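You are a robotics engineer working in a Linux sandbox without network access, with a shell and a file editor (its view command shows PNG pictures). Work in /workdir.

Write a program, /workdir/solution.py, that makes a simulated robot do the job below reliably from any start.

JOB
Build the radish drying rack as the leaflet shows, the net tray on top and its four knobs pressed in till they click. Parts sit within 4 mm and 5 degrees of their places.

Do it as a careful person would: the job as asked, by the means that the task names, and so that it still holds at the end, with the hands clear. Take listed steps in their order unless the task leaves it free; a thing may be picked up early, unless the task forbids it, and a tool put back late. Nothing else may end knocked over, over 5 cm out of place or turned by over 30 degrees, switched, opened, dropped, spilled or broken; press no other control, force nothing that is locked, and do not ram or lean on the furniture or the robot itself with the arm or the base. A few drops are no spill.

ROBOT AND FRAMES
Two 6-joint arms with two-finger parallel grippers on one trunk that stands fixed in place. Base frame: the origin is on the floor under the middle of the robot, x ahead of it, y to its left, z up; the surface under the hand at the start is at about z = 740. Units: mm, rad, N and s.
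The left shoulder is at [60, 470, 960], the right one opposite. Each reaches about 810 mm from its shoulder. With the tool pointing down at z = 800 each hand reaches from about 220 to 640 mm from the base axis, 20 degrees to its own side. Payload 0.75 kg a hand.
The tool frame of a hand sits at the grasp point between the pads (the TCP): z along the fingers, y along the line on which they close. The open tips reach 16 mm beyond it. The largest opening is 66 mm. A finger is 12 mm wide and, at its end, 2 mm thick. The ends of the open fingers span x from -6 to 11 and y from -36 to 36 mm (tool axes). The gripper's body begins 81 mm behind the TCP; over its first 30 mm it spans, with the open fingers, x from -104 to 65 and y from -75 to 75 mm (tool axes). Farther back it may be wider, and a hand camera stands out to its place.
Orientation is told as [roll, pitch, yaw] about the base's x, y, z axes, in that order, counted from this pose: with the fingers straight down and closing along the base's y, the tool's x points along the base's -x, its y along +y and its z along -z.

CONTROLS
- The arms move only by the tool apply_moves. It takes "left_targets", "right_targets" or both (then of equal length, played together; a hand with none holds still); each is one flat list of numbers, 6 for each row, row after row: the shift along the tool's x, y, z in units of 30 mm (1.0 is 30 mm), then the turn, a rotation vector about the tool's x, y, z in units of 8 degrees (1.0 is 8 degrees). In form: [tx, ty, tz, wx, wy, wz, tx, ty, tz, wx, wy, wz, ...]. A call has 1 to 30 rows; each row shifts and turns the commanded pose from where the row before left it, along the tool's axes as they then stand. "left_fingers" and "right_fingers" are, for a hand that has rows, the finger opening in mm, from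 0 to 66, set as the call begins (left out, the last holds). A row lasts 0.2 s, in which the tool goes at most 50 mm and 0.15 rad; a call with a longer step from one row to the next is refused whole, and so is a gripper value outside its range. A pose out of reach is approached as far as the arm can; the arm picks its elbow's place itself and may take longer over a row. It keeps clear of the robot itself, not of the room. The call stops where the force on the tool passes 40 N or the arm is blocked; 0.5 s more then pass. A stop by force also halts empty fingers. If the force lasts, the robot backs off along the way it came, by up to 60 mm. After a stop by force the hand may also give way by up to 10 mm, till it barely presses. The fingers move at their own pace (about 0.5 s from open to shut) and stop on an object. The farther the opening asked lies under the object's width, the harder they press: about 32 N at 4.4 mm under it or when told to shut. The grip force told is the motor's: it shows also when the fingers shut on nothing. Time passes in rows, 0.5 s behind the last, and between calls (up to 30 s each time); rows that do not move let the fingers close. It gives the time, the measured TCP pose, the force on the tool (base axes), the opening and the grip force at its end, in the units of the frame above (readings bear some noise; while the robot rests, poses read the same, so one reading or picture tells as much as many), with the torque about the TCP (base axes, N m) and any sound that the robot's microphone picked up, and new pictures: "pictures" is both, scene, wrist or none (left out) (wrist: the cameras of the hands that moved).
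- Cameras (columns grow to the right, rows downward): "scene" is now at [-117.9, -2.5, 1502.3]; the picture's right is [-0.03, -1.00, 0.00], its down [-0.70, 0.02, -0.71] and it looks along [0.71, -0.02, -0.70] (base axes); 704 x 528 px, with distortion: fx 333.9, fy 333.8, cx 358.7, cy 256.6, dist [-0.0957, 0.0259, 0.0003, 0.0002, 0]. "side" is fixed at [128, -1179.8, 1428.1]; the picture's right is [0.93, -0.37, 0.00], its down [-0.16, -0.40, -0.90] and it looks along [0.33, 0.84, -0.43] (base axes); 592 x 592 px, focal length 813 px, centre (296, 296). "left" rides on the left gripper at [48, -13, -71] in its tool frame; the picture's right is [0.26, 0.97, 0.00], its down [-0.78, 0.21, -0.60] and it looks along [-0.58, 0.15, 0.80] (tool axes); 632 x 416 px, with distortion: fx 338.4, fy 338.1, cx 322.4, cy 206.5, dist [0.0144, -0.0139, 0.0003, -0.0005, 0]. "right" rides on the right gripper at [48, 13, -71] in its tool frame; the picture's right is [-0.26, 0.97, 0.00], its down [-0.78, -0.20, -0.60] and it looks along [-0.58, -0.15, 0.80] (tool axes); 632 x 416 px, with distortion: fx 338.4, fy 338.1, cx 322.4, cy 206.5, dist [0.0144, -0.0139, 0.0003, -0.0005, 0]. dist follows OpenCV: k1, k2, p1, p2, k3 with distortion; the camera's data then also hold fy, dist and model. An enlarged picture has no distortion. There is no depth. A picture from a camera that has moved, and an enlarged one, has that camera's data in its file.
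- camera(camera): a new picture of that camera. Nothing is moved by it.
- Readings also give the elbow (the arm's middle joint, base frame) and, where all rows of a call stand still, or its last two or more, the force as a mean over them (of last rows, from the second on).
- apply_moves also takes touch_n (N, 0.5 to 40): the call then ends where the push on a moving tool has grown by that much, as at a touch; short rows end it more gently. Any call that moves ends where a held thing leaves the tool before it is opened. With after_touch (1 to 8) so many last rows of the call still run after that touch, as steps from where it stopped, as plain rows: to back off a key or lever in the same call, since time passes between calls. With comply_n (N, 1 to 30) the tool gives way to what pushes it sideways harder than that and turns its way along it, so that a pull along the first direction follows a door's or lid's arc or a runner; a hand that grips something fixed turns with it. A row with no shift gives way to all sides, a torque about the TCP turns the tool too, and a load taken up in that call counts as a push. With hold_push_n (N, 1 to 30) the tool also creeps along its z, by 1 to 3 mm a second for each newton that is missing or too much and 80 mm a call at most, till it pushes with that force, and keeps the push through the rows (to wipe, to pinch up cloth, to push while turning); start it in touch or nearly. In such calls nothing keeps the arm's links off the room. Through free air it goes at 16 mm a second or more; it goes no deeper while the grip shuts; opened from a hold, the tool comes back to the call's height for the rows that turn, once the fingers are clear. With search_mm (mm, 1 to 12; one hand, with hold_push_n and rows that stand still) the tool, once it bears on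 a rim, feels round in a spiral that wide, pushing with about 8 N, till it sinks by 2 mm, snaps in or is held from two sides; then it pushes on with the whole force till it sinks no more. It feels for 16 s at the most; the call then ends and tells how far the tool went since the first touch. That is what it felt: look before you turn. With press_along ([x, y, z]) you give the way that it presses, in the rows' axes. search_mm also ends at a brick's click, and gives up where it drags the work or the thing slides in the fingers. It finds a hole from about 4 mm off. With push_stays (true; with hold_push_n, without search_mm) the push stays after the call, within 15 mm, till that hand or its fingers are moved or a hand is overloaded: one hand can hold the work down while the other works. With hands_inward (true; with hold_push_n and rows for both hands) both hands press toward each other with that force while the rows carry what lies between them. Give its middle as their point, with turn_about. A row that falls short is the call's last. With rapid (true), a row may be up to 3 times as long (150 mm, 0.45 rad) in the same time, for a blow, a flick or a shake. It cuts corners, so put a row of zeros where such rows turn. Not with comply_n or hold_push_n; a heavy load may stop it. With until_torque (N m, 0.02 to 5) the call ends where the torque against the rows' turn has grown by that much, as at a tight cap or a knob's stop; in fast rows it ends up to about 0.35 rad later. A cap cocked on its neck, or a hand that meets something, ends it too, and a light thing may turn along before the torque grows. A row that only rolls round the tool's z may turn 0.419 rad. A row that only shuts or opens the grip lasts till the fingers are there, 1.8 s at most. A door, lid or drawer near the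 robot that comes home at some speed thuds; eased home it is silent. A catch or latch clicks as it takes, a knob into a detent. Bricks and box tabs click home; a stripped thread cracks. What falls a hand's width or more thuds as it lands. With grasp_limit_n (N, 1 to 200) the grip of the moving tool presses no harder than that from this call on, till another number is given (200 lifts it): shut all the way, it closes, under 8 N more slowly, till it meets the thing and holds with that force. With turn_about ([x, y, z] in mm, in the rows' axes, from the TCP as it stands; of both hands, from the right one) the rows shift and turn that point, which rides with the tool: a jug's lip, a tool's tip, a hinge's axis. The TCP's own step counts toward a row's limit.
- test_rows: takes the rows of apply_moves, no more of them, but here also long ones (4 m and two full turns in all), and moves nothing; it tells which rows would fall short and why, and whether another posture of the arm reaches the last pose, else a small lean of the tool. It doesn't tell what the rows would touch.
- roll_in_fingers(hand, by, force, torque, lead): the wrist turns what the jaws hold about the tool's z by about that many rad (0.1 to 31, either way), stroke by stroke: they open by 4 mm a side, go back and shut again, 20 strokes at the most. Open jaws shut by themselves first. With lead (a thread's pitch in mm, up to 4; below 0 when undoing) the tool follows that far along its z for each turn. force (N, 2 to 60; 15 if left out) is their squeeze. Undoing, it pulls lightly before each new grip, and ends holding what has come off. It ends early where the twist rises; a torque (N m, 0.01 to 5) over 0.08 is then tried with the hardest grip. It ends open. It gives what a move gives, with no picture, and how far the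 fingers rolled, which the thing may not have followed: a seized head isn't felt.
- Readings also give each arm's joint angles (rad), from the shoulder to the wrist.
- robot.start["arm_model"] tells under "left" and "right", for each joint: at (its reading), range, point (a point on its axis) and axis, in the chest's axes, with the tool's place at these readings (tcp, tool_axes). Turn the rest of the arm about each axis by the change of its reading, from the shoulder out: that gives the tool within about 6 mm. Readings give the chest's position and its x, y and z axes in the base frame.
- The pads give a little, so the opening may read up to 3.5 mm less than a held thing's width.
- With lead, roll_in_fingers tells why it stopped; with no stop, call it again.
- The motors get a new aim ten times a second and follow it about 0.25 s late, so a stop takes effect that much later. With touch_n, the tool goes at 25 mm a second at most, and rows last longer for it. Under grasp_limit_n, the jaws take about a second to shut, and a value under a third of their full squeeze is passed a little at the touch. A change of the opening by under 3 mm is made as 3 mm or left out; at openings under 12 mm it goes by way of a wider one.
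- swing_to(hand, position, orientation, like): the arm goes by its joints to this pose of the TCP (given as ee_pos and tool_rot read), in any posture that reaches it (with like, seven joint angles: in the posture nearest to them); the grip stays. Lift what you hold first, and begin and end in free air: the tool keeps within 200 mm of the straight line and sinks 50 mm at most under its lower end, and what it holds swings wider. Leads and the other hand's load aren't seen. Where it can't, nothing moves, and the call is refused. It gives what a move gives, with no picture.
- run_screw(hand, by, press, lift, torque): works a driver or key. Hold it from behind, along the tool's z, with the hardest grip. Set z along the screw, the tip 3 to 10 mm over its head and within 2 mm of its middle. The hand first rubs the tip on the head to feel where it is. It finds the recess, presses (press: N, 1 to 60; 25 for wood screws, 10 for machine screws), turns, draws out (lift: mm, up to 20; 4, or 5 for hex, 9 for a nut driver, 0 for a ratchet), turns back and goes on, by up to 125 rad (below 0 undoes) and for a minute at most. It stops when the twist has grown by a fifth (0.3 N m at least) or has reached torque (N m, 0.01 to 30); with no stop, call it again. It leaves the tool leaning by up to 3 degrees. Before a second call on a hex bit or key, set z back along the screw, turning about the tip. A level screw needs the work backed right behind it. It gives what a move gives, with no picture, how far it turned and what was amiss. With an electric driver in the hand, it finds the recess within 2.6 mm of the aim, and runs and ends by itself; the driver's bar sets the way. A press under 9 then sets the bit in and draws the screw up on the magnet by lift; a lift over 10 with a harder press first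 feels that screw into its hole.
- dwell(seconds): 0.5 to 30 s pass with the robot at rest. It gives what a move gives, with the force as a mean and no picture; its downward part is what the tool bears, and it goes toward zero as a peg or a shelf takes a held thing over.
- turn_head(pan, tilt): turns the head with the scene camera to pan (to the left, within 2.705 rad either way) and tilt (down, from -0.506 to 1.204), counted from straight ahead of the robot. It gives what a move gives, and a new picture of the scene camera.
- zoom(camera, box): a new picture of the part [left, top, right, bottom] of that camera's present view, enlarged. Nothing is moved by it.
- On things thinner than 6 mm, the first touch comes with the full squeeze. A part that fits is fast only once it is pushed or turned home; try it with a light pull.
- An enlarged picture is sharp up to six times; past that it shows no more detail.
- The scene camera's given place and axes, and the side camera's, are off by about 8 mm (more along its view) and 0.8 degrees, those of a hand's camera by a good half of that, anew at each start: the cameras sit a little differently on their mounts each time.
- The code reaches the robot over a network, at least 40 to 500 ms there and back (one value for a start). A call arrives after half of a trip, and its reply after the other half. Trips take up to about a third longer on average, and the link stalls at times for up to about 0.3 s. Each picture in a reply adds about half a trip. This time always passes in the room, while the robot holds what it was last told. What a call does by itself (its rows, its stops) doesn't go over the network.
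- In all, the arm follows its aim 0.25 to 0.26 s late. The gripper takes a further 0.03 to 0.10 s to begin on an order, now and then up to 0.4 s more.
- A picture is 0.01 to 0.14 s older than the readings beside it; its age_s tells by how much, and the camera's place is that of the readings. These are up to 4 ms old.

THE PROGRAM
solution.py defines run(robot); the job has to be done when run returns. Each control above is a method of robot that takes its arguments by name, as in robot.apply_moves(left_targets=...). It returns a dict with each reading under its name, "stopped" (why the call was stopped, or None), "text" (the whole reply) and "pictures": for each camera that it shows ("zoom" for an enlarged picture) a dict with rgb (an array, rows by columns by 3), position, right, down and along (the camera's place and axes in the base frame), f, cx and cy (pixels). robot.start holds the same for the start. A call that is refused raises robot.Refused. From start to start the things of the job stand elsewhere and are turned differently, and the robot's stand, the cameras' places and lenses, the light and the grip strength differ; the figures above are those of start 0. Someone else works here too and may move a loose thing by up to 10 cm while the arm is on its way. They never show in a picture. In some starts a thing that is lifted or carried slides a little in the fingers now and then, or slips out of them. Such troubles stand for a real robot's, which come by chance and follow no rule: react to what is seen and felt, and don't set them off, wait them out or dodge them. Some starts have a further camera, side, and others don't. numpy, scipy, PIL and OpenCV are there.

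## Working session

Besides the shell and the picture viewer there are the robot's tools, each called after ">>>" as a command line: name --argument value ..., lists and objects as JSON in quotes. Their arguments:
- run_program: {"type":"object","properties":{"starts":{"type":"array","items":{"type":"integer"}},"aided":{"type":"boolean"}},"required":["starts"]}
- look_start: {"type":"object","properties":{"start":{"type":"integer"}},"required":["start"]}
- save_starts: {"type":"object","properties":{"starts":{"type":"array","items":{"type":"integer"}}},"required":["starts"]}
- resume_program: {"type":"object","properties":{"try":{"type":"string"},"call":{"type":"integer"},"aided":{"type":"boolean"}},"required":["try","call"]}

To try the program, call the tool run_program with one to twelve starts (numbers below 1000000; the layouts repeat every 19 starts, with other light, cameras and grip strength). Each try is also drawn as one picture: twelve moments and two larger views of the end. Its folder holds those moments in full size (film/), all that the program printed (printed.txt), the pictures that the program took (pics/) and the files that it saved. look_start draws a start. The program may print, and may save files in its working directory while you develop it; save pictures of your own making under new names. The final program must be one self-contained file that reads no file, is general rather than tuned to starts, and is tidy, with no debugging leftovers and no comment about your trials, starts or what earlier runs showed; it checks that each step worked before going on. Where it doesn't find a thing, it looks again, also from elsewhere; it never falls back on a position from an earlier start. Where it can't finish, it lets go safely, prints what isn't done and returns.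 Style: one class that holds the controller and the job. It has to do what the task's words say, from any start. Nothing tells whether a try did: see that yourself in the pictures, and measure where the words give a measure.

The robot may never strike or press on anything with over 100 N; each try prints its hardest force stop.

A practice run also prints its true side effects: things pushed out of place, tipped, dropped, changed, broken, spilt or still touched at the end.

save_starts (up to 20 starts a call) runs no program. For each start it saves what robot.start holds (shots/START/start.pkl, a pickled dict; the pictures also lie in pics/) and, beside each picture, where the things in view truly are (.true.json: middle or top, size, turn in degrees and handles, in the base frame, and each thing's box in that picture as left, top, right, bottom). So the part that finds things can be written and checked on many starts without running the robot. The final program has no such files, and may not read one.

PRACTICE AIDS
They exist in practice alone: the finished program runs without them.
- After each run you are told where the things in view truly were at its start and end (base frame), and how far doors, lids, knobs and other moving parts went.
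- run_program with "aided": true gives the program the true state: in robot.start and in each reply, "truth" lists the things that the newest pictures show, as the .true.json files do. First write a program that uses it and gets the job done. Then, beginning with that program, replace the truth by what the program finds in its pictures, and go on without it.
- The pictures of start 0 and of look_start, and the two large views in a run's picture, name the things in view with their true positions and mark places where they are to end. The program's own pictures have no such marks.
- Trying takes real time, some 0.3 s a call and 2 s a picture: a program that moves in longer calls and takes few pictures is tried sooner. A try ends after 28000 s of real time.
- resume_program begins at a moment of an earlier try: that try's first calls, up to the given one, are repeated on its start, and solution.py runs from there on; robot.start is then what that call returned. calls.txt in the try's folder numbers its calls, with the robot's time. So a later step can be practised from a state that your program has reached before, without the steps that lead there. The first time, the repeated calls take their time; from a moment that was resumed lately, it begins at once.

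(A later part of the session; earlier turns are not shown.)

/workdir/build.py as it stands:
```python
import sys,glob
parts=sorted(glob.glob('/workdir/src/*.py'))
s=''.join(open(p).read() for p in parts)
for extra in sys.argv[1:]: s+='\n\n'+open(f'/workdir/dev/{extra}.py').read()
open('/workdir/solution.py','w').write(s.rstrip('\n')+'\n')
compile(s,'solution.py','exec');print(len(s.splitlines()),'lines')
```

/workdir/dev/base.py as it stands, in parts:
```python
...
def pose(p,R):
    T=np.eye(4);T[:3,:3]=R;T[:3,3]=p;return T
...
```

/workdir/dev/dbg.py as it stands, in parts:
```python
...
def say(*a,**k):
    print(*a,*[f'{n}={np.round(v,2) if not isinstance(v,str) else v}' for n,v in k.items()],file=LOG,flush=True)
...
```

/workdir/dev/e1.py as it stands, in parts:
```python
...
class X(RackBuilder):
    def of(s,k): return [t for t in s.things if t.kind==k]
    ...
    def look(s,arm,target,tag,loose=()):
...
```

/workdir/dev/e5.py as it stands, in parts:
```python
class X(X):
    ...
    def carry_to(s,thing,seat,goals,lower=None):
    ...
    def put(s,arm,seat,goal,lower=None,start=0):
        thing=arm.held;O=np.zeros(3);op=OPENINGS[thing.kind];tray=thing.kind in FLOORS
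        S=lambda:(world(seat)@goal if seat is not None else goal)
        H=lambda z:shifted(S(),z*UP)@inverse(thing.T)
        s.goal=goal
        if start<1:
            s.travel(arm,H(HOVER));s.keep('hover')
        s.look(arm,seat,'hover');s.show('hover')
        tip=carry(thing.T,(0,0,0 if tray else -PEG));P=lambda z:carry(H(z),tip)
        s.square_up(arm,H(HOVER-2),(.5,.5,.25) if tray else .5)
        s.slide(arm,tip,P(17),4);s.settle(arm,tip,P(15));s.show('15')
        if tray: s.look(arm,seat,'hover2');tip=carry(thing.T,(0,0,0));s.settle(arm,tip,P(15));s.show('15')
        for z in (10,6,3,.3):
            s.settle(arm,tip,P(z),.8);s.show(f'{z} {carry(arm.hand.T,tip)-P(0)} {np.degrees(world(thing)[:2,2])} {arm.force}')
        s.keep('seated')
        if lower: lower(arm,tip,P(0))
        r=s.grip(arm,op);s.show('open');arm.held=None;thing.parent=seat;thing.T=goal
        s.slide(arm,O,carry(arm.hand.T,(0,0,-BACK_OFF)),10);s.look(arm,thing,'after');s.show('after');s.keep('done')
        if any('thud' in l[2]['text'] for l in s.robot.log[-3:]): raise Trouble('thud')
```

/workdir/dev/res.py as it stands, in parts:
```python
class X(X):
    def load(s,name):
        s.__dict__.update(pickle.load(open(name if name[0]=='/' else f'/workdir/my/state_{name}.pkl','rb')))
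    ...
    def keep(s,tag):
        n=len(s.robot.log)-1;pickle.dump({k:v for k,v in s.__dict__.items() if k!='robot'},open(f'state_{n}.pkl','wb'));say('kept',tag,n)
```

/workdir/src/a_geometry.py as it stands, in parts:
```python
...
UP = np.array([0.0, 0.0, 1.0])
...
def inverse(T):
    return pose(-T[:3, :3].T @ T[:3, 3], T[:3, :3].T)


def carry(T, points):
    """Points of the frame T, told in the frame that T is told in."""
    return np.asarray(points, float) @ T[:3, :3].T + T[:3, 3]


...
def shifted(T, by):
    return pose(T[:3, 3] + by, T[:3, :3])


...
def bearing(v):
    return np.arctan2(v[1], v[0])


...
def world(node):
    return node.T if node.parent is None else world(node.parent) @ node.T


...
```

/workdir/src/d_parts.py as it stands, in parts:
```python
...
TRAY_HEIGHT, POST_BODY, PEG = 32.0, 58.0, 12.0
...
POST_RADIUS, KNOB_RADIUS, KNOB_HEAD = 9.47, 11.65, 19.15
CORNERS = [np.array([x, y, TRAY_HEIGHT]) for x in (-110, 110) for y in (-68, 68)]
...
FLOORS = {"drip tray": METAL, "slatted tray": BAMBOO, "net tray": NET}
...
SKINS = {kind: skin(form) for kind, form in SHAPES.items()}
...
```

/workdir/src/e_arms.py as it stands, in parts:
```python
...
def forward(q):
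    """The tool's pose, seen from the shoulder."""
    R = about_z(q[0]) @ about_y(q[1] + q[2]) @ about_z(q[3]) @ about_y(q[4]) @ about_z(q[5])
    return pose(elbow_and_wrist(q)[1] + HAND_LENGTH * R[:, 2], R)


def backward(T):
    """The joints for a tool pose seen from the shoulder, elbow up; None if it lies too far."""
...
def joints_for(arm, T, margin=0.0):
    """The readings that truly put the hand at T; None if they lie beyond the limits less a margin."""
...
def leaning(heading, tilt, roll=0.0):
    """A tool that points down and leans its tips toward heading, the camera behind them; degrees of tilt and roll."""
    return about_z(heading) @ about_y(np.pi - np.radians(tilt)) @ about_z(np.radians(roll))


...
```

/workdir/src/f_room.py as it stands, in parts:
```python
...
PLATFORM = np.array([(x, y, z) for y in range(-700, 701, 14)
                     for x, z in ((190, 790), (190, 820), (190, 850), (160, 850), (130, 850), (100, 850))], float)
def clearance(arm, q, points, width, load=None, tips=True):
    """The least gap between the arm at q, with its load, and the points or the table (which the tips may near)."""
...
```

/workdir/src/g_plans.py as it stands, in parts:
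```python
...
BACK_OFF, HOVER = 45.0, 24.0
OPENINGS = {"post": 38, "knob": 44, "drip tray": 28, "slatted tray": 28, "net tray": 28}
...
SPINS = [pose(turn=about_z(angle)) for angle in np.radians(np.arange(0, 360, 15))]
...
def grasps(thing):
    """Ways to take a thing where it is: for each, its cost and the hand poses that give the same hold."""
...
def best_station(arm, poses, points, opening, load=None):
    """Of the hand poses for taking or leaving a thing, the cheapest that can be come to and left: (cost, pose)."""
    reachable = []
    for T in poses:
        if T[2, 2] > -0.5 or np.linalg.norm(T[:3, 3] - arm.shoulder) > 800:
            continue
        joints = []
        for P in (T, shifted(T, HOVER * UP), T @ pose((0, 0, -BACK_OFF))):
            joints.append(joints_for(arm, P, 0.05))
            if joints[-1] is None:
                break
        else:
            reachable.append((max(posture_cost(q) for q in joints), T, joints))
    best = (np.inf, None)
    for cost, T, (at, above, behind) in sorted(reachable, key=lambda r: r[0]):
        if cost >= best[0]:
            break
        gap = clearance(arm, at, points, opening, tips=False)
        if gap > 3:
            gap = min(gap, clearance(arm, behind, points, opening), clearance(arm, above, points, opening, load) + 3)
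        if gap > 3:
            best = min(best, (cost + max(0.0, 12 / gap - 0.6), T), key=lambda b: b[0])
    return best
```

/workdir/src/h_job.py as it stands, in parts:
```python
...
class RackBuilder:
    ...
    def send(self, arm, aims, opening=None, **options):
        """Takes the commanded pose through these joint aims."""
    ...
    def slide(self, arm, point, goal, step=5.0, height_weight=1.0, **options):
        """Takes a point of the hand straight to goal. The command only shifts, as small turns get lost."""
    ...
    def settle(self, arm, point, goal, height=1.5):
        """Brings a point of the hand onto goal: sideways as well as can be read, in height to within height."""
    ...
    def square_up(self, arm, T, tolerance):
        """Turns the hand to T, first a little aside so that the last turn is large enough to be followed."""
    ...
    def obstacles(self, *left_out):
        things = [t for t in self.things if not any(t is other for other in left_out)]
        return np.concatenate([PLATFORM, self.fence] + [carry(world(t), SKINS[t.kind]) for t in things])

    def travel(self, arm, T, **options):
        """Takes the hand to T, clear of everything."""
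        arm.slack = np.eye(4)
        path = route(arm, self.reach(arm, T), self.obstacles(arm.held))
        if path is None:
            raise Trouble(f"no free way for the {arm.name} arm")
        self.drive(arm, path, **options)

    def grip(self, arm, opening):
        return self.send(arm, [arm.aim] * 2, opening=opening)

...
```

```bash
cd /workdir && grep -v "settle\|square" runs/018_start2/dbg.txt | sed -e "s/('b', [0-9]*, -\?[0-9]*, 801, 0), //g" -e "s/('d', 474, -22, 756, 0, -90)/D/" | cut -c1-230 | awk 'NR<=24 || /kept|plan|tilts/ || NR>=88'
```

```text
[3 304s] after ag=[  0.9 306. ] slack=[ 0.1 -0.2  0.6 -0.1  0.1  0.1] moved=[-0.9  0.1 -0.  -0.   0.  -0.1]
kept done 3
plan slatted tray 1.6251617982531912 0.19854974746704102
   left tilts 11.999999999999988 11.999999996906348 0.20791169081775907 [ 0.1  0.6  1.8 -0.1  1.  -0.5] [-0.9  0.9  0.8 -0.1  1.3 -2.4]
[5 311s] pre ag=[  1. 461.] slack=[-0.1  0.2 -0.4  0.1 -0.1  0. ] moved=[ 0.7  0.8 -0.  -0.  -0.   0. ]
[9 315s] at miss=[-0.4 -0.4 -0.1  0.4 -0.4 -0.1] F=[ 1.5 -0.9  1.3] w=27.5
[10 317s] gripped miss=[-0.4 -0.4 -0.9  0.4 -0.4 -0. ] F=[2.2 0.5 5.5] w=7.5
[11 319s] lifted miss=[-3.2 -0.5 -4.1] F=[ 1.2 -0.1 -3.9]
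kept hover 13
[14 327s] hover held ag=[  1. 197.] moved=[-0.5  0.1 -0.1 -0.1 -0.4 -0.1] left=[0.3 0.5 0.7 1.  1.1 0.3]
[14 327s] hover ag=[ 0.8 18. ] slack=[-0.1  0.2  0.3 -0.1  0.  -0. ] moved=[-0.   0.9  0.   0.   0.  -0.3]
    hover 327.1 [] [D, ('s', 476, -19, 872, 1, -89)]
    15 331.1 [] [D, ('s', 475, -21, 861, 1, -90)]
[19 332s] hover2 held ag=[  1. 193.] moved=[ 0.   0.  -0.1  0.  -0.  -0.1] left=[0.3 0.5 0.7 1.1 1.2 0.3]
[19 332s] hover2 ag=[ 0.9 14. ] slack=[-0.1  0.1  0.3 -0.   0.  -0. ] moved=[-0.  -0.7  0.  -0.  -0.   0.1]
    15 335.1 [] [D, ('s', 474, -21, 860, 1, -90)]
    10 [ 0.1 -0.7 10.3] [ 0.2 -0. ] [-2.9  5.1 -3.2] 339.4 [] [D, ('s', 474, -22, 856, 1, -90)]
    6 [-0.4  0.1  5.7] [ 0.2 -0.1] [ 2.6 -3.  -0.1] 341.2 [] [('b', 405, 88, 801, 1), ('b', 406, -132, 801, 1), ('b', 541, 89, 801, 1), ('b', 542, -131, 801, 1), D, ('s', 473, -21, 851, 1, -90)]
    3 [ 0.1 -0.4  3.7] [-0.   0.2] [ 1.2 -2.6 -0.3] 342.9 [] [('b', 405, 88, 801, 1), ('b', 406, -132, 801, 1), ('b', 541, 89, 801, 1), ('b', 542, -131, 801, 1), D, ('s', 474, -21, 848, 1, -90)]
    0.3 [-0.1 -0.4  0.8] [-0.1  0.3] [-0.5  0.3 -0.6] 345.6 [] [('b', 405, 88, 801, 1), ('b', 406, -132, 801, 1), ('b', 541, 89, 801, 1), ('b', 542, -131, 801, 1), D, ('s', 473, -21, 846, 0, -90)]
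kept seated 34
    open 346.8 [] [D, ('s', 474, -22, 846, 0, -90)]
[37 349s] after ag=[  0.9 378. ] slack=[-0.1  0.1  0.1  0.   0.  -0. ] moved=[ 0.5  0.2 -0.  -0.   0.   0.2]
    after 349.4 [] [D, ('s', 474, -22, 846, 0, -90)]
kept done 37
plan post 0.8841997990976873 0.1651904582977295
   right tilts 17.999999998450946 17.999999999596934 -0.30901699434923485 [ 0.5  0.7  1.5  0.   0.6 -0.2] [ 0.6  0.6  1.2 -0.   1.   0. ]
kept hover 49
kept seated 63
kept done 66
plan post 0.8811876426112892 0.07835149765014648
   right tilts 17.99999999641213 18.000000002899423 -0.309016994315392 [ 0.4  0.8  1.2  0.   0.7 -0.2] [ 0.8  0.3  1.7 -0.   0.7 -0.1]
kept hover 76
kept seated 89
kept done 92
plan post 1.6874920361867094 0.0646660327911377
   left tilts 34.00000000080225 33.99999999371047 -0.5591929034823551 [-0.5  1.   1.   0.2  0.6 -0.2] [-0.7  0.6  1.3 -0.1  0.7  0.3]
kept hover 102
kept seated 117
kept done 120
plan post 2.2301997022207547 0.03664040565490723
   left tilts 42.00000000161314 41.99999999847499 -0.6691306063797812 [-0.5  1.1  0.9  0.2  0.5 -0.2] [-0.6  0.5  1.5 -0.8  1.1  1.7]
[122 477s] pre ag=[  0.9 139. ] slack=[ 0.1  0.1  0.6  0.  -0.  -0. ] moved=[-1.3  0.5  0.   0.  -0.   0.4]
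   post [120.   -0.1  16.    0.2   0.2   0. ]
[128 483s] at miss=[ 0.1  0.2  0.4 -0.3  0.2 -0.4] F=[-3.1  1.7 -0.3] w=37.7
[129 485s] gripped miss=[ 0.  -0.5  1.7 -0.2  0.3 -0.3] F=[-3.9  2.3  0.3] w=17.7
[130 487s] lifted miss=[-1.8  1.2 -9.1] F=[ 5.1 -2.6 -1.8]
kept hover 132
[133 496s] hover held ag=[ 0.6 75. ] moved=[-0.1 -0.8  0.8 -0.5 -0.   0. ] left=[1.6 0.8 1.5 0.9 2.2 3. ]
[133 496s] hover ag=[  0.8 257. ] slack=[ 0.5 -0.2  0.4  0.1  0.1 -0.1] moved=[ 0.7  0.5  0.   0.   0.  -0.1]
    hover 496.1 [] [('b', 406, -132, 891, 0), ('b', 407, 91, 916, 0), ('b', 542, -132, 891, 0), ('b', 542, 89, 891, 0), D, ('s', 474, -22, 846, 0, -90)]
    15 501.2 [] [('b', 406, -132, 891, 0), ('b', 407, 88, 906, 0), ('b', 542, -132, 891, 0), ('b', 542, 89, 891, 0), D, ('s', 474, -22, 846, 0, -90)]
    10 [ 0.1 -0.  10.2] [ 0.7 -0.6] [-2.1  1.6  0.1] 502.1 [] [('b', 406, -132, 891, 0), ('b', 407, 88, 901, 1), ('b', 542, -132, 891, 0), ('b', 542, 89, 891, 0), D, ('s', 474, -22, 846, 0, -90)]
    6 [-0.3 -0.2  5.8] [ 0.5 -0.4] [ 1.5 -1.4  1.1] 504.7 [] [('b', 407, -132, 891, 0), ('b', 407, 88, 897, 1), ('b', 542, -132, 891, 0), ('b', 543, 88, 891, 0), D, ('s', 474, -22, 846, 0, -90)]
    3 [-0.1  0.2  2.5] [ 0.1 -0.3] [-1.1  0.   1.7] 506.5 [] [('b', 406, 88, 801, 1), ('b', 407, -132, 891, 0), ('b', 407, 88, 894, 0), ('b', 542, -132, 891, 0), ('b', 542, 88, 801, 1), ('b', 543, 88, 891, 0), D, ('s', 474, -22, 8
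    0.3 [0.6 0.2 0. ] [ 0.  -0.3] [-0.2  1.1  2.6] 507.4 [] [('b', 406, 88, 801, 1), ('b', 407, -132, 891, 0), ('b', 407, 88, 891, 0), ('b', 542, -133, 891, 0), ('b', 542, 88, 801, 1), ('b', 543, 88, 891, 0), D, ('s', 475, -22, 84
kept seated 145
    open 508.7 [] [('b', 406, -132, 891, 0), ('b', 406, 88, 891, 0), ('b', 542, -132, 891, 0), ('b', 542, 88, 891, 0), D, ('s', 474, -22, 846, 0, -90)]
[148 511s] after ag=[  0.8 367. ] slack=[ 0.3 -0.1  0.3  0.  -0.1 -0. ] moved=[-0.3 -0.3 -0.  -0.   0.   0.1]
    after 511.2 [] [('b', 406, -132, 891, 0), ('b', 406, 88, 891, 0), ('b', 542, -132, 891, 0), ('b', 542, 88, 891, 0), D, ('s', 474, -22, 846, 0, -90)]
kept done 148
plan net tray 1.3650600473625218 0.18996882438659668
   right tilts 11.999999999999988 12.000000006885875 -0.20791169081775931 [ 0.3  0.7  1.5 -0.2  0.8  1.2] [ 0.9  0.7  1.   0.1  1.3 -0.8]
[152 525s] pre ag=[  0.8 239. ] slack=[-0.1  0.  -0.3 -0.  -0.1  0. ] moved=[ 0.   0.1  0.   0.  -0.  -0. ]
[155 529s] at miss=[ 0.   0.6 -0.6  0.5  0.2  0. ] F=[-4.  -1.6  1.8] w=27.5
[156 530s] gripped miss=[ 0.3  0.  -0.5  0.3  0.1  0. ] F=[-4.5 -0.2  1. ] w=7.5
[157 532s] lifted miss=[-1.4 -0.6 -4.3] F=[ 0.4  0.1 -4.6]
kept hover 159
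[160 543s] hover held ag=[ 0.8 54. ] moved=[ 0.  -0.7 -0.8 -0.5 -0.2 -0.2] left=[3.  1.6 2.2 1.4 2.4 0.8]
[160 543s] hover ag=[ 0.8 64. ] slack=[ 0.2 -0.5  0.1  0.1  0.1 -0. ] moved=[-0.7 -1.9 -0.  -0.   0.  -0. ]
    hover 543.3 [] [('b', 406, -132, 891, 0), ('b', 406, 88, 891, 0), ('b', 542, -132, 891, 0), ('b', 542, 88, 891, 0), D, ('n', 479, -24, 954, 1, -91), ('s', 474, -22, 846, 0, -90)]
    15 547.7 [] [('b', 406, -132, 891, 0), ('b', 406, 88, 891, 0), ('b', 542, -132, 891, 0), ('b', 542, 88, 891, 0), D, ('n', 475, -22, 950, 1, -90), ('s', 474, -22, 846, 0, -90)]
[165 549s] hover2 held ag=[ 0.8 52. ] moved=[ 0.  -0.  -0.1 -0.1 -0.   0. ] left=[3.  1.6 2.2 1.4 2.3 0.8]
[165 549s] hover2 ag=[ 0.8 48. ] slack=[ 0.1 -0.5  0.   0.2  0.1 -0. ] moved=[ 0.1 -0.1  0.  -0.   0.  -0. ]
    15 548.6 [] [('b', 406, -132, 891, 0), ('b', 406, 88, 891, 0), ('b', 542, -132, 891, 0), ('b', 542, 88, 891, 0), D, ('n', 475, -22, 950, 1, -90), ('s', 474, -22, 846, 0, -90)]
    10 [ 0.  -0.1  9.7] [ 0.3 -0.3] [ 4.4  4.3 -0.3] 550.6 [] [('b', 406, -132, 891, 0), ('b', 406, 88, 891, 0), ('b', 542, -132, 891, 0), ('b', 542, 88, 891, 0), D, ('n', 474, -23, 945, 1, -90), ('s', 474, -22, 846, 0, -90)]
    6 [-0.1  0.1  6.1] [ 0.3 -0.3] [-2.  -1.5 -2.9] 553.2 [] [('b', 406, -132, 891, 0), ('b', 406, 88, 891, 0), ('b', 542, -132, 891, 0), ('b', 542, 88, 891, 0), D, ('n', 474, -22, 941, 1, -90), ('s', 474, -22, 846, 0, -90)]
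    3 [0.1 0.2 3.3] [ 0.3 -0.4] [ 3.9  4.  -1.6] 554.1 [] [('b', 406, -132, 891, 0), ('b', 406, 88, 891, 0), ('b', 542, -132, 891, 0), ('b', 542, 88, 891, 0), D, ('n', 475, -22, 939, 1, -90), ('s', 474, -22, 846, 0, -90)]
    0.3 [0.  0.1 0.6] [ 0.2 -0.4] [3.9 4.2 1.4] 555.0 [] [('b', 406, -132, 891, 0), ('b', 406, 88, 891, 0), ('b', 542, -132, 891, 0), ('b', 542, 88, 891, 0), D, ('n', 475, -22, 936, 0, -90), ('s', 474, -22, 846, 0, -90)]
kept seated 172
    open 556.3 [] [('b', 406, -132, 891, 0), ('b', 406, 88, 891, 0), ('b', 542, -132, 891, 0), ('b', 542, 88, 891, 0), D, ('n', 474, -22, 936, 0, -90), ('s', 474, -22, 846, 0, -90)]
[175 559s] after ag=[  0.9 273. ] slack=[ 0.2 -0.4  1.1  0.1  0.  -0. ] moved=[ 0.7  0.3  0.  -0.   0.   0.1]
    after 558.8 [] [('b', 406, -132, 891, 0), ('b', 406, 88, 891, 0), ('b', 542, -132, 891, 0), ('b', 542, 88, 891, 0), D, ('n', 474, -22, 936, 0, -90), ('s', 474, -22, 846, 0, -90)]
kept done 175
```

View /workdir/runs/018_start2/film.png

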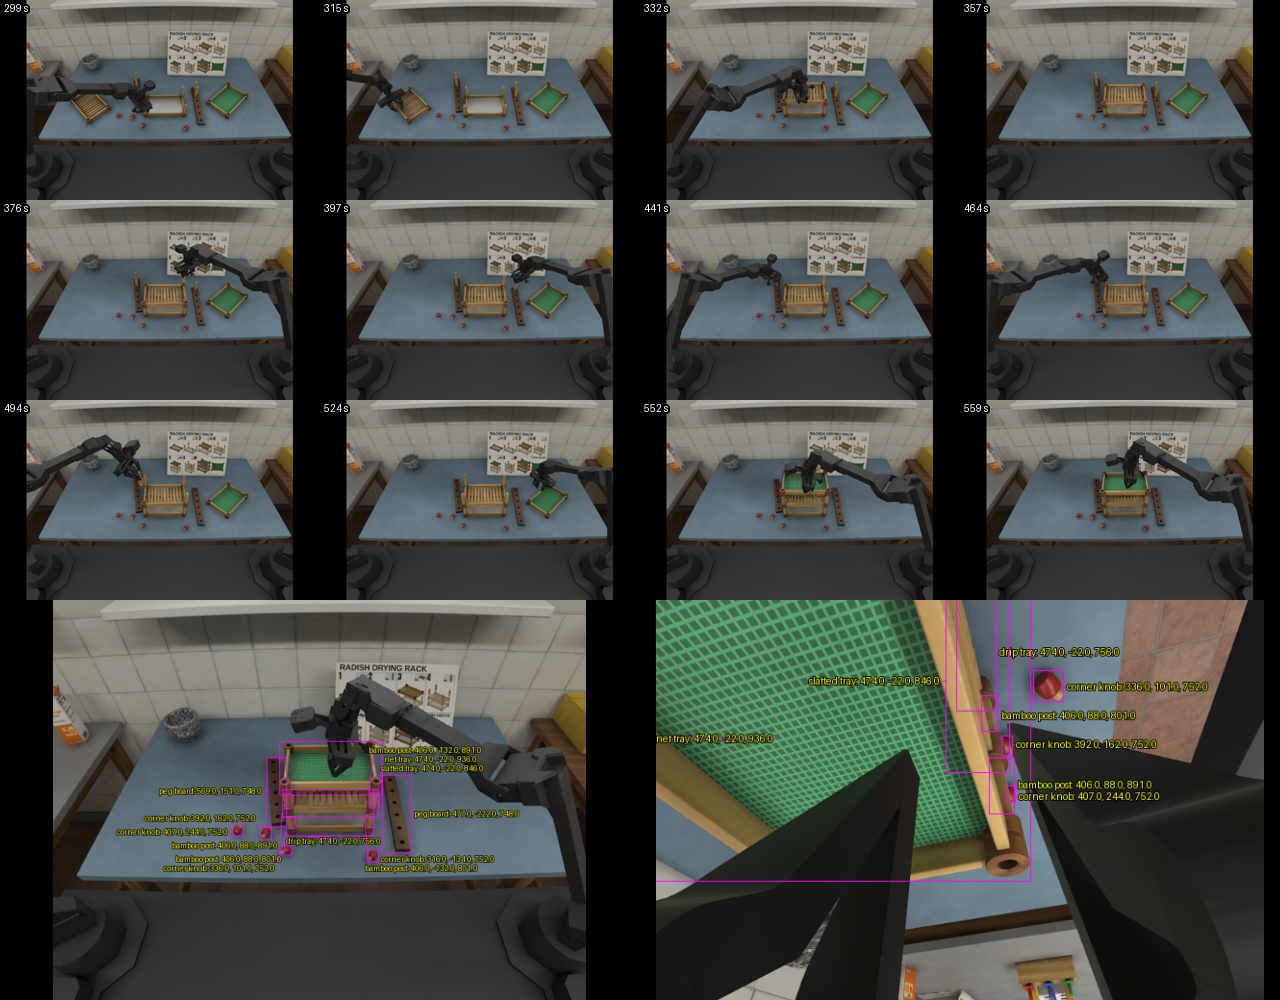

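```bash
cd /workdir && cat dev/lib.py | head -8; cat > my/k1.py <<'E'
import sys;sys.path.insert(0,'/workdir/dev')
from lib import *
import pickle
np.set_printoptions(precision=2,suppress=True,linewidth=200)
S=pickle.load(open('/workdir/runs/018_start2/state_175.pkl','rb'))
things,arms=S['things'],S['arms']
net=[t for t in things if t.kind=='net tray'][0]
for arm in arms: arm.slack=np.eye(4);print(arm.errors[:6]*57.3)
for k in [t for t in things if t.kind=='knob']:
    pts=np.concatenate([PLATFORM]+[carry(world(t),SKINS[t.kind]) for t in things if t is not k])
    print('knob',world(k)[:3,3],np.degrees(bearing(world(k)[:,2])))
    for arm in arms:
        for cost,poses in grasps(k):
            T=poses[0];hold=inverse(T)@world(k);q=joints_for(arm,T,.05)
            up=np.degrees(np.arccos(-hold[2,2]))
            if up>62: continue
            c1,_=best_station(arm,poses,pts,44)
            c2=[best_station(arm,[world(net)@pose(c)@sp@inverse(hold) for sp in SPINS],pts,44)[0] for c in CORNERS]
            print(' ',arm.name,round(up),round(hold[0,2],2),q is not None and round(clearance(arm,q,pts,44,tips=False),1),round(c1,1),np.array(c2))
E
python my/k1.py
```

```text
import glob,time,pickle,json,sys
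for _p in sorted(glob.glob('/workdir/src/*.py')): exec(compile(open(_p).read(),_p,'exec'))
np.set_printoptions(precision=2,suppress=True,linewidth=170)
def draw(view,groups,scale=2):
    im=cv2.resize(view.rgb.clip(0,255).astype(np.uint8),None,fx=scale,fy=scale,interpolation=cv2.INTER_CUBIC)
    for g in groups:
        if g.view is not view: continue
        ok=(g.weight>0)&(np.abs(edge_gaps(g))<1.3) if hasattr(g,'weight') else np.ones(len(g.points),bool)
[ 0.99 -0.05  0.21 -3.22 -2.39 -1.9 ]
[ 0.37  0.11 -1.33 -0.64  4.59  5.3 ]
knob [387.83 163.69 752.  ] -22.000000000000018
  left 52 -0.79 False inf [1.83 1.62 1.59  inf]
  left 57 -0.84 False inf [1.94 2.   1.75  inf]
  left 57 0.84 False inf [1.47 1.57 1.77  inf]
  left 51 0.78 False inf [1.45 1.54 1.74  inf]
  left 45 0.71 False inf [1.48 1.54 1.91  inf]
  left 39 0.63 False inf [1.44 1.58  inf  inf]
  right 52 -0.79 False inf [1.65 1.84 1.68 1.99]
  right 57 -0.84 False inf [2.02 1.73 1.78 1.99]
  right 57 0.84 False inf [1.68 2.01 1.47 1.58]
  right 51 0.78 False inf [1.66  inf 1.46 1.55]
  right 45 0.71 False inf [1.64  inf 1.47 1.54]
  right 39 0.63 False inf [1.69  inf 1.49 1.46]
knob [ 312.55 -131.11  752.  ] -40.00000000000002
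  left 52 -0.79 False inf [1.83 1.62 1.59  inf]
  left 57 -0.84 False inf [1.94 2.   1.75  inf]
  left 57 0.84 False inf [1.47 1.57 1.77  inf]
  left 51 0.78 False inf [1.45 1.54 1.74  inf]
  left 45 0.71 False inf [1.48 1.54 1.91  inf]
  left 39 0.63 False inf [1.44 1.58  inf  inf]
  right 52 -0.79 -18.4 inf [1.65 1.84 1.68 1.99]
  right 57 -0.84 -18.4 inf [2.02 1.73 1.78 1.99]
  right 57 0.84 -18.3 inf [1.68 2.01 1.47 1.58]
  right 51 0.78 -18.1 inf [1.66  inf 1.46 1.55]
  right 45 0.71 -17.4 inf [1.64  inf 1.47 1.54]
  right 39 0.63 -15.9 inf [1.69  inf 1.49 1.46]
knob [411.01 241.96 752.  ] 153.0
  left 52 -0.79 False inf [1.83 1.62 1.59  inf]
  left 57 -0.84 False inf [1.94 2.   1.75  inf]
  left 57 0.84 False inf [1.47 1.57 1.77  inf]
  left 51 0.78 False inf [1.45 1.54 1.74  inf]
  left 45 0.71 False inf [1.48 1.54 1.91  inf]
  left 39 0.63 False inf [1.44 1.58  inf  inf]
  right 52 -0.79 False inf [1.65 1.84 1.68 1.99]
  right 57 -0.84 False inf [2.02 1.73 1.78 1.99]
  right 57 0.84 False inf [1.68 2.01 1.47 1.58]
  right 51 0.78 False inf [1.66  inf 1.46 1.55]
  right 45 0.71 False inf [1.64  inf 1.47 1.54]
  right 39 0.63 False inf [1.69  inf 1.49 1.46]
knob [333.55 104.77 752.  ] -57.00000000000003
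  left 52 -0.79 False inf [1.83 1.62 1.59  inf]
  left 57 -0.84 False inf [1.94 2.   1.75  inf]
  left 57 0.84 False inf [1.47 1.57 1.77  inf]
  left 51 0.78 False inf [1.45 1.54 1.74  inf]
  left 45 0.71 False inf [1.48 1.54 1.91  inf]
  left 39 0.63 False inf [1.44 1.58  inf  inf]
  right 52 -0.79 False inf [1.65 1.84 1.68 1.99]
  right 57 -0.84 False inf [2.02 1.73 1.78 1.99]
  right 57 0.84 False inf [1.68 2.01 1.47 1.58]
  right 51 0.78 False inf [1.66  inf 1.46 1.55]
  right 45 0.71 False inf [1.64  inf 1.47 1.54]
  right 39 0.63 False inf [1.69  inf 1.49 1.46]
```

```bash
cd /workdir && sed -i 's/if T\[2, 2\] > -0.5 or/if T[2, 2] > 0.25 or/' src/g_plans.py && sed -i 's/if up>62: continue/if up>105: continue/; s/^            c2=/            if c1>99: continue\n            c2=/' my/k1.py && python my/k1.py
```

```text
[ 0.99 -0.05  0.21 -3.22 -2.39 -1.9 ]
[ 0.37  0.11 -1.33 -0.64  4.59  5.3 ]
knob [387.83 163.69 752.  ] -22.000000000000018
  left 102 -0.98 7.0 1.6 [3.16  inf  inf  inf]
  left 102 0.98 9.0 1.5 [2.42 3.21  inf  inf]
knob [ 312.55 -131.11  752.  ] -40.00000000000002
  right 90 -1.0 9.1 1.2 [3.63  inf 2.86 2.65]
  right 102 -0.98 13.4 0.9 [ inf  inf 3.13 2.97]
  right 102 0.98 5.7 2.1 [ inf  inf 2.38 2.46]
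  right 90 1.0 9.2 1.2 [4.02  inf 2.08 2.04]
knob [411.01 241.96 752.  ] 153.0
  left 102 0.98 29.0 0.3 [2.42 3.21  inf  inf]
  left 90 1.0 35.0 0.4 [2.09 2.29 4.48  inf]
  left 78 0.98 38.9 0.5 [1.75 1.77 2.35  inf]
knob [333.55 104.77 752.  ] -57.00000000000003
```

```bash
cd /workdir && cat > dev/e4.py <<'E'
class X(X):
    def show(s,tag,r=None):
        T=s.robot.truth;r=s.robot.log[-1][2]
        say('   ',tag,r['t'],[l for l in r['text'].split('\n') if 'heard' in l],sorted({(t['name'][:1],*map(int,t['centre']),t['tilt']) for t in T if t['centre'][2]>920 or 'drip' in t['name']}))
    def put(s,arm,seat,goal,lower=None,start=0):
        thing=arm.held;O=np.zeros(3);op=OPENINGS[thing.kind];tray=thing.kind in FLOORS
        S=lambda:(world(seat)@goal if seat is not None else goal)
        H=lambda z:shifted(S(),z*UP)@inverse(thing.T)
        s.goal=goal
        s.look(arm,None,'lifted')
        s.travel(arm,H(HOVER));s.keep('hover')
        s.look(arm,seat,'hover');s.show('hover')
        tip=carry(thing.T,(0,0,0 if tray else -PEG));P=lambda z:carry(H(z),tip)
        s.square_up(arm,H(HOVER-2),.5)
        s.slide(arm,tip,P(17),4);s.settle(arm,tip,P(15));s.show('15')
        for z in (10,7,5,3,1,0,0):
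            s.slide(arm,tip,P(z),2);s.show(f'{z} {carry(arm.hand.T,tip)-P(0)} {np.degrees(world(thing)[:2,2])} {arm.force}');s.keep(z)
    def work(s):
        s.load('/workdir/runs/018_start2/state_175.pkl');net=s.of('net tray')[0]
        k=s.of('knob')[2]
        s.carry_to(k,net,[world(net)@pose(c)@sp for sp in SPINS for c in CORNERS])
E
python build.py dbg e1 res e5 e4; tail -1 runs/018_start2/calls.txt
```

```text
1187 lines
337 558.8 s apply_moves
```

>>> resume_program --try "018_start2" --call 337 --aided true

```text
start 2: the program ran to its end; ended at 603 s after 24 calls; force stops 0; side effects: rack knob2 is still touched; picture: runs/019_start2/film.png
truly, at the start (base frame, mm): drip tray middle [487.0, -50.0, 756.0], turned -85.0 degrees; slatted tray middle [485.0, 441.0, 756.0], turned -134.0 degrees; net tray middle [515.0, -419.0, 756.0], turned 132.0 degrees; bamboo post middle [550.0, 143.0, 785.0], turned -81.0 degrees; bamboo post middle [463.0, -217.0, 785.0], turned -91.0 degrees; bamboo post middle [597.0, 151.0, 785.0], turned -81.0 degrees; bamboo post middle [511.0, -218.0, 785.0], turned -91.0 degrees; bamboo post middle [645.0, 158.0, 785.0], turned -81.0 degrees; bamboo post middle [559.0, -218.0, 785.0], turned -91.0 degrees; bamboo post middle [692.0, 166.0, 785.0], turned -81.0 degrees; bamboo post middle [607.0, -219.0, 785.0], turned -91.0 degrees; corner knob middle [392.0, 162.0, 752.0], turned 158.0 degrees; corner knob middle [316.0, -134.0, 752.0], turned 140.0 degrees; corner knob middle [407.0, 244.0, 752.0], turned -27.0 degrees; corner knob middle [336.0, 101.0, 752.0], turned 123.0 degrees; peg board middle [487.0, -218.0, 748.0], turned -91.0 degrees
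truly, at the end (base frame, mm): drip tray middle [474.0, -22.0, 756.0], turned -90.0 degrees; slatted tray middle [474.0, -22.0, 846.0], turned -90.0 degrees; net tray middle [475.0, -23.0, 936.0], turned -90.0 degrees; bamboo post middle [542.0, 88.0, 801.0], turned -106.0 degrees; bamboo post middle [542.0, -132.0, 801.0], turned -107.0 degrees; bamboo post middle [406.0, 88.0, 801.0], turned -104.0 degrees; bamboo post middle [406.0, -132.0, 801.0], turned -74.0 degrees; bamboo post middle [542.0, 88.0, 891.0], turned -105.0 degrees; bamboo post middle [406.0, 87.0, 891.0], turned -164.0 degrees; bamboo post middle [407.0, -133.0, 891.0], turned -75.0 degrees; corner knob middle [392.0, 162.0, 752.0], turned 158.0 degrees; corner knob middle [316.0, -134.0, 752.0], turned 140.0 degrees; corner knob middle [407.0, 86.0, 958.0], turned 91.0 degrees; corner knob middle [336.0, 101.0, 752.0], turned 123.0 degrees; peg board middle [570.0, 151.0, 748.0], turned -81.0 degrees; peg board middle [477.0, -222.0, 748.0], turned -90.0 degrees
```

```bash
cd /workdir && grep -v "kept" runs/019_start2/dbg.txt | cut -c1-250; ls runs/019_start2
```

```text
plan knob 2.2311566109540735 0.13053131103515625
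   left tilts 11.999999999999988 77.9999999922942 -0.20791169081775931 [-0.6  0.5  2.   0.1  0.5 -0.1] [-0.5  0.4  1.9 -1.7  1.1 -0.8]
[3 572s] pre ag=[ 0.9 88. ] slack=[ 0.4  0.2  0.2 -0.   0.  -0. ] moved=[-0.   0.3 -0.7  0.5 -0.  -0. ]
   truth {'name': 'corner knob', 'centre': [407.0, 244.0, 752.0], 'size': [24.0, 24.0, 33.0], 'yaw': -27.0, 'tilt': 90, 'foot_top_z': [740.0, 764.0]}
[3 572s] square miss=[ 0.   0.2 -0.2]
[5 574s] settle miss=[-1.8  0.2 -2.8] way=[ 1.   1.  -1.   1.  -1.  -0.2]
[6 575s] settle miss=[-2.9  0.6 -1.4] way=[-1.  1.  1.  1. -1. -1.]
[7 576s] settle miss=[0.5 0.2 0.2] way=[-1.   0.3  1.   0.9  0.9 -1. ]
[7 576s] at miss=[-0.5 -0.2 -0.2  0.2 -0.2  0.3] F=[ 2.  -0.2 -1. ] w=43.5
[8 577s] gripped miss=[-1.1 -0.4 -0.4  0.2 -0.1  0.2] F=[ 0.4 -0.2  0.6] w=22.6
[9 579s] lifted miss=[-0.  -0.2 -0.7] F=[-0.5 -0.7 -2.7]
[10 580s] lifted held ag=[  0.8 112. ] moved=[-1.   0.9 -0.1 -0.1  0.1 -0. ] left=[0.5 0.2 0.5 1.2 1.4 3. ]
[13 591s] hover held ag=[  0.6 101. ] moved=[-0.1  0.   0.1 -0.3  0.1  0. ] left=[0.7 0.3 0.6 1.5 2.1 3. ]
[13 591s] hover ag=[  0.8 308. ] slack=[-0.4  0.4  0.  -0.  -0.1  0. ] moved=[ 0.3  1.5 -0.  -0.   0.  -0.1]
    hover 591.4 [] [('c', 400, 85, 981, 0), ('d', 474, -22, 756, 0), ('n', 474, -22, 936, 0)]
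[13 591s] square miss=[-0.   0.1  1.1]
[14 593s] square miss=[ 0.1 -0.   0.1]
[15 594s] settle miss=[-0.4  0.1 -2.1] way=[ 0.8  1.  -1.  -1.  -1.   1. ]
[16 595s] settle miss=[-1.4  0.2 -1.1] way=[ 0.9  1.   1.  -1.   0.   1. ]
[17 596s] settle miss=[-0.2 -0.5  0.7] way=[-1.   0.8  1.  -1.  -1.   1. ]
    15 595.8 [] [('c', 406, 88, 970, 0), ('d', 474, -22, 756, 0), ('n', 474, -22, 936, 0)]
    10 [ 0.8  0.5 11. ] [ 0.  -0.2] [-0.7  0.4  1.4] 597.1 [] [('c', 407, 87, 967, 0), ('d', 474, -22, 756, 0), ('n', 474, -22, 936, 0)]
    7 [-0.9  1.1  7.7] [ 0.1 -0.2] [ 0.8 -0.2  0.2] 598.4 [] [('c', 405, 88, 963, 0), ('d', 474, -22, 756, 0), ('n', 474, -22, 936, 0)]
    5 [-0.7  1.1  2.1] [ 0.3 -0.4] [-1.4  0.5  2.6] 599.4 [] [('c', 405, 88, 958, 0), ('d', 474, -22, 756, 0), ('n', 474, -22, 936, 0)]
    3 [-0.3 -0.3  2.7] [ 0.3 -0.3] [-2.3  2.5  1. ] 600.3 [] [('c', 406, 87, 958, 0), ('d', 474, -22, 756, 0), ('n', 474, -22, 936, 0)]
    1 [ 0.1 -0.4  2.1] [ 0.2 -0.3] [-1.4  1.6  2.5] 601.2 [] [('c', 406, 87, 958, 0), ('d', 474, -22, 756, 0), ('n', 474, -23, 936, 0)]
    0 [ 1.6 -1.3  2.4] [ 0.3 -0. ] [-2.4  1.8  4. ] 602.3 [] [('c', 407, 86, 958, 0), ('d', 474, -22, 756, 0), ('n', 475, -23, 936, 0)]
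    0 [ 0.5 -0.9  2.2] [ 0.7 -0.2] [ 2.9 -0.7  0.7] 603.4 [] [('c', 407, 86, 958, 0), ('d', 474, -22, 756, 0), ('n', 475, -23, 936, 0)]
calls.txt
dbg.txt
film
film.png
fit_003_pre.jpg
fit_010_lifted_held.jpg
fit_013_hover.jpg
fit_013_hover_held.jpg
log.pkl
pics
printed.txt
solution.py
state_12.pkl
state_18.pkl
state_19.pkl
state_20.pkl
state_21.pkl
state_22.pkl
state_23.pkl
state_24.pkl
```

```bash
cd /workdir && cat > dev/e4.py <<'E'
class X(X):
    def show(s,tag,r=None):
        T=s.robot.truth;r=s.robot.log[-1][2]
        say('   ',tag,r['t'],[l for l in r['text'].split('\n') if 'heard' in l],sorted({(t['name'][:1],*map(int,t['centre']),t['tilt']) for t in T if t['centre'][2]>920 or 'drip' in t['name']}))
    def work(s):
        s.load('/workdir/runs/019_start2/state_22.pkl');net=s.of('net tray')[0];arm=s.arms[0];k=arm.held;O=np.zeros(3)
        s.grip(arm,44);s.show('open');arm.held=None;k.parent=net;k.T=shifted(s.goal,2.3*UP)
        s.slide(arm,O,carry(arm.hand.T,(0,0,-BACK_OFF)),10);s.show('back')
        top=lambda z:carry(world(k),(0,0,KNOB_HEAD+z));tip=np.array([3.4,0,16.2])
        poses=[pose(top(0),leaning(h,t))@pose(-tip) for h in np.radians(np.arange(0,360,30)) for t in (0,8)]
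        c,T=best_station(arm,poses,s.obstacles(k),0);say(c,joints_for(arm,T))
        s.travel(arm,shifted(T,HOVER*UP),opening=30);s.look(arm,k,'press');s.grip(arm,0)
        s.slide(arm,tip,top(5),4);s.settle(arm,tip,top(3));s.keep('above');s.show('above')
        P=top(0)
        for n in range(16):
            m=carry(arm.hand.T,tip)-P
            r=s.send(arm,[backward(shifted(forward(arm.aim),np.r_[-m[:2],-3]))]);s.show(f'{carry(arm.hand.T,tip)-P} F={arm.force} uq={1000*(arm.aim-arm.q)} cmd={forward(arm.aim)[:3,3]-forward(arm.q)[:3,3]}')
            if 'click' in r['text'] or arm.force[2]>35: break
        s.keep('clicked')
        for n in range(12):
            m=carry(arm.hand.T,tip)-P
            r=s.send(arm,[backward(shifted(forward(arm.aim),np.r_[-m[:2],5]))]);s.show(f'{carry(arm.hand.T,tip)-P} F={arm.force}')
            if m[2]>3: break
E
python build.py dbg e1 res e5 e4
```

```text
1189 lines
```

>>> resume_program --try "019_start2" --call 359 --aided true

```text
start 2: the program ran to its end; ended at 643 s after 35 calls; force stops 0; side effects: none; picture: runs/020_start2/film.png
truly, at the start (base frame, mm): drip tray middle [487.0, -50.0, 756.0], turned -85.0 degrees; slatted tray middle [485.0, 441.0, 756.0], turned -134.0 degrees; net tray middle [515.0, -419.0, 756.0], turned 132.0 degrees; bamboo post middle [550.0, 143.0, 785.0], turned -81.0 degrees; bamboo post middle [463.0, -217.0, 785.0], turned -91.0 degrees; bamboo post middle [597.0, 151.0, 785.0], turned -81.0 degrees; bamboo post middle [511.0, -218.0, 785.0], turned -91.0 degrees; bamboo post middle [645.0, 158.0, 785.0], turned -81.0 degrees; bamboo post middle [559.0, -218.0, 785.0], turned -91.0 degrees; bamboo post middle [692.0, 166.0, 785.0], turned -81.0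 degrees; bamboo post middle [607.0, -219.0, 785.0], turned -91.0 degrees; corner knob middle [392.0, 162.0, 752.0], turned 158.0 degrees; corner knob middle [316.0, -134.0, 752.0], turned 140.0 degrees; corner knob middle [407.0, 244.0, 752.0], turned -27.0 degrees; corner knob middle [336.0, 101.0, 752.0], turned 123.0 degrees; peg board middle [487.0, -218.0, 748.0], turned -91.0 degrees
truly, at the end (base frame, mm): drip tray middle [474.0, -22.0, 756.0], turned -90.0 degrees; slatted tray middle [474.0, -22.0, 846.0], turned -90.0 degrees; net tray middle [474.0, -22.0, 936.0], turned -90.0 degrees; bamboo post middle [542.0, 88.0, 801.0], turned -106.0 degrees; bamboo post middle [405.0, 88.0, 801.0], turned -104.0 degrees; bamboo post middle [406.0, -132.0, 801.0], turned -74.0 degrees; bamboo post middle [541.0, 88.0, 891.0], turned -105.0 degrees; bamboo post middle [405.0, 88.0, 891.0], turned -164.0 degrees; bamboo post middle [406.0, -132.0, 891.0], turned -74.0 degrees; corner knob middle [392.0, 162.0, 752.0], turned 158.0 degrees; corner knob middle [316.0, -134.0, 752.0], turned 140.0 degrees; corner knob middle [405.0, 88.0, 957.0], turned 92.0 degrees; corner knob middle [336.0, 101.0, 752.0], turned 123.0 degrees; peg board middle [570.0, 151.0, 748.0], turned -81.0 degrees; peg board middle [477.0, -222.0, 748.0], turned -90.0 degrees
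```

```bash
cd /workdir && grep -v "kept\|settle" runs/020_start2/dbg.txt | cut -c1-250
```

```text
    open 602.5 [] [('c', 406, 87, 958, 0), ('d', 474, -22, 756, 0), ('n', 474, -22, 936, 0)]
    back 604.2 [] [('c', 406, 87, 958, 0), ('d', 474, -22, 756, 0), ('n', 474, -22, 936, 0)]
0.46440828750703655 [-0.8  0.5  1.1  0.   1.4  0.3]
[5 615s] press ag=[  0.7 545. ] slack=[ 0.2 -0.1  0.6  0.1  0.   0. ] moved=[-0.1  0.7  0.  -0.   0.   0.1]
    above 620.0 [] [('c', 406, 87, 958, 0), ('d', 474, -22, 756, 0), ('n', 474, -22, 936, 0)]
    [ 1.2 -0.7  3.2] F=[ 2.4 -2.9  0.2] uq=[ 4.8 -7.9 -1.  -0.8  1.2  1.5] cmd=[1.5 1.8 4.4] 620.9 [] [('c', 406, 87, 958, 0), ('d', 474, -22, 756, 0), ('n', 474, -22, 936, 0)]
    [ 0.8 -0.3  1.7] F=[ 2.8 -3.9  4.7] uq=[ 3.9 -9.2  5.7 -0.7 -2.1  0.1] cmd=[0.7 2.  2.9] 621.8 [] [('c', 406, 87, 958, 0), ('d', 474, -22, 756, 0), ('n', 474, -22, 936, 0)]
    [ 1.  -0.4  1.8] F=[ 3.7 -4.   6.3] uq=[ 2.9 -4.9  8.1 -0.5  0.2 -1.2] cmd=[-0.2  2.4 -0.1] 622.6 [] [('c', 406, 87, 958, 1), ('d', 474, -22, 756, 0), ('n', 474, -22, 936, 0)]
    [0.3 0.3 1.2] F=[ 3.3 -3.9  7.5] uq=[ 2.   1.8  4.6 -0.3  4.1 -2.6] cmd=[-0.5  2.  -2.5] 623.5 [] [('c', 406, 88, 958, 2), ('d', 474, -22, 756, 0), ('n', 474, -22, 936, 0)]
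    [0.2 0.5 1.1] F=[ 2.5 -2.4  9.6] uq=[ 1.1  7.6  4.3 -0.2  3.7 -3.9] cmd=[-0.6  1.4 -5.4] 624.4 [] [('c', 406, 88, 958, 2), ('d', 474, -22, 756, 0), ('n', 474, -22, 936, 0)]
    [ 0.7 -0.1  1.4] F=[ 2.3 -2.5 10.8] uq=[ 0.1 11.3  8.5  0.   1.7 -3.2] cmd=[-1.2  1.5 -8.6] 625.2 [] [('c', 406, 87, 958, 1), ('d', 474, -22, 756, 0), ('n', 474, -22, 936, 0)]
    [ 0.7 -0.1  0.8] F=[ 0.7 -1.7 12.1] uq=[-0.8 15.   9.7  0.2  2.9 -4.5] cmd=[ -1.9   1.5 -10.9] 626.1 [] [('c', 406, 87, 957, 1), ('d', 474, -22, 756, 0), ('n', 474, -22, 936, 0)]
    [ 1.2 -0.6  2.1] F=[ 1.4 -1.3 14.1] uq=[-1.8 17.9 18.5  0.4 -0.7 -4.9] cmd=[ -3.    2.  -15.2] 627.1 [] [('c', 406, 87, 957, 0), ('d', 474, -22, 756, 0), ('n', 474, -22, 936, 0)]
    [0.4 0.3 0.7] F=[ 0.7  0.1 15.9] uq=[-2.9 22.1 16.7  0.6  0.8 -4.4] cmd=[ -3.3   1.7 -16.8] 628.0 [] [('c', 406, 87, 957, 3), ('d', 474, -22, 756, 0), ('n', 474, -22, 936, 0)]
    [ 1.2 -0.6  0.1] F=[ 1.1 -1.  17.1] uq=[-3.9 23.4 21.7  0.8  0.6 -3.8] cmd=[ -4.4   2.2 -19.1] 628.9 ['heard: snap'] [('c', 406, 87, 956, 0), ('d', 474, -22, 756, 0), ('n', 474, -23, 936, 0)]
    [ 1.1 -0.4 -0.1] F=[ 1.4 -1.1 18.8] uq=[-4.9 27.1 24.1  1.   2.5 -5.3] cmd=[ -5.4   2.6 -21.9] 629.8 [] [('c', 406, 87, 956, 0), ('d', 474, -22, 756, 0), ('n', 474, -22, 936, 0)]
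    [ 1.  -0.3  0.7] F=[ 1.7 -1.3 20.1] uq=[-6.  33.6 25.3  1.3  4.9 -4.9] cmd=[ -6.3   2.8 -25.6] 630.6 [] [('c', 406, 87, 956, 0), ('d', 474, -22, 756, 0), ('n', 474, -22, 936, 0)]
    [ 1.2 -0.5  0.8] F=[ 1.8 -0.7 23.6] uq=[-7.1 37.  29.1  1.5  5.8 -6.4] cmd=[ -7.4   3.3 -28.6] 631.5 [] [('c', 406, 87, 956, 0), ('d', 474, -22, 756, 0), ('n', 474, -23, 936, 0)]
    [ 1.3 -0.6  1. ] F=[ 1.6 -1.2 26.4] uq=[-8.3 41.1 31.8  1.8  7.9 -7.1] cmd=[ -8.5   3.7 -31.7] 632.4 [] [('c', 406, 87, 956, 0), ('d', 474, -22, 756, 0), ('n', 474, -23, 936, 0)]
    [ 1.4 -0.1  0.8] F=[ 3.6 -2.3 28.4] uq=[-9.5 45.4 33.5  0.1 10.1 -6.8] cmd=[ -9.8   3.8 -34.5] 633.3 [] [('c', 406, 87, 956, 0), ('d', 474, -22, 756, 0), ('n', 474, -23, 936, 0)]
    [ 0.5 -0.6  0.5] F=[ 2.6 -1.8 30.9] uq=[-9.6 47.7 38.5  0.4  6.9 -5.4] cmd=[-10.3   4.4 -37.2] 634.2 [] [('c', 406, 87, 956, 0), ('d', 474, -22, 756, 0), ('n', 474, -23, 936, 0)]
    [-0.4 -0.4  0.8] F=[ 3.8 -2.4 26.8] 635.1 [] [('c', 404, 87, 956, 1), ('d', 474, -22, 756, 0), ('n', 473, -22, 937, 1)]
    [-4.   0.3  0.6] F=[ 0.6 -0.1 24.1] 636.0 [] [('c', 401, 88, 956, 2), ('d', 474, -22, 756, 0), ('n', 470, -22, 939, 2)]
    [-4.7  1.   0.3] F=[-0.3 -0.1 17.1] 636.8 [] [('c', 401, 88, 956, 3), ('d', 474, -22, 756, 0), ('n', 470, -22, 940, 3)]
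    [-1.4  0.5  0.7] F=[-1.1  0.3 13.1] 637.7 [] [('c', 404, 88, 956, 1), ('d', 474, -22, 756, 0), ('n', 472, -22, 938, 1)]
    [-1.   0.8  0.5] F=[-0.6  1.2  9.8] 638.6 [] [('c', 404, 88, 957, 1), ('d', 474, -22, 756, 0), ('n', 472, -22, 938, 1)]
    [-1.3  1.2  0.9] F=[-1.7  1.3  5.5] 639.4 [] [('c', 404, 89, 957, 1), ('d', 474, -22, 756, 0), ('n', 472, -22, 938, 1)]
    [-1.1  0.9  0.5] F=[-1.5  2.   1.6] 640.3 [] [('c', 404, 89, 957, 0), ('d', 474, -22, 756, 0), ('n', 472, -21, 936, 0)]
    [-0.   1.3  2.7] F=[-3.2  4.5 -1.1] 641.2 [] [('c', 405, 88, 957, 0), ('d', 474, -22, 756, 0), ('n', 474, -22, 936, 0)]
    [0.3 1.  8.2] F=[-3.3  3.6 -0.6] 642.1 [] [('c', 405, 88, 957, 0), ('d', 474, -22, 756, 0), ('n', 474, -22, 936, 0)]
    [ 0.7  0.6 13.1] F=[-2.6  3.9 -1.2] 643.0 [] [('c', 405, 88, 957, 0), ('d', 474, -22, 756, 0), ('n', 474, -22, 936, 0)]
```

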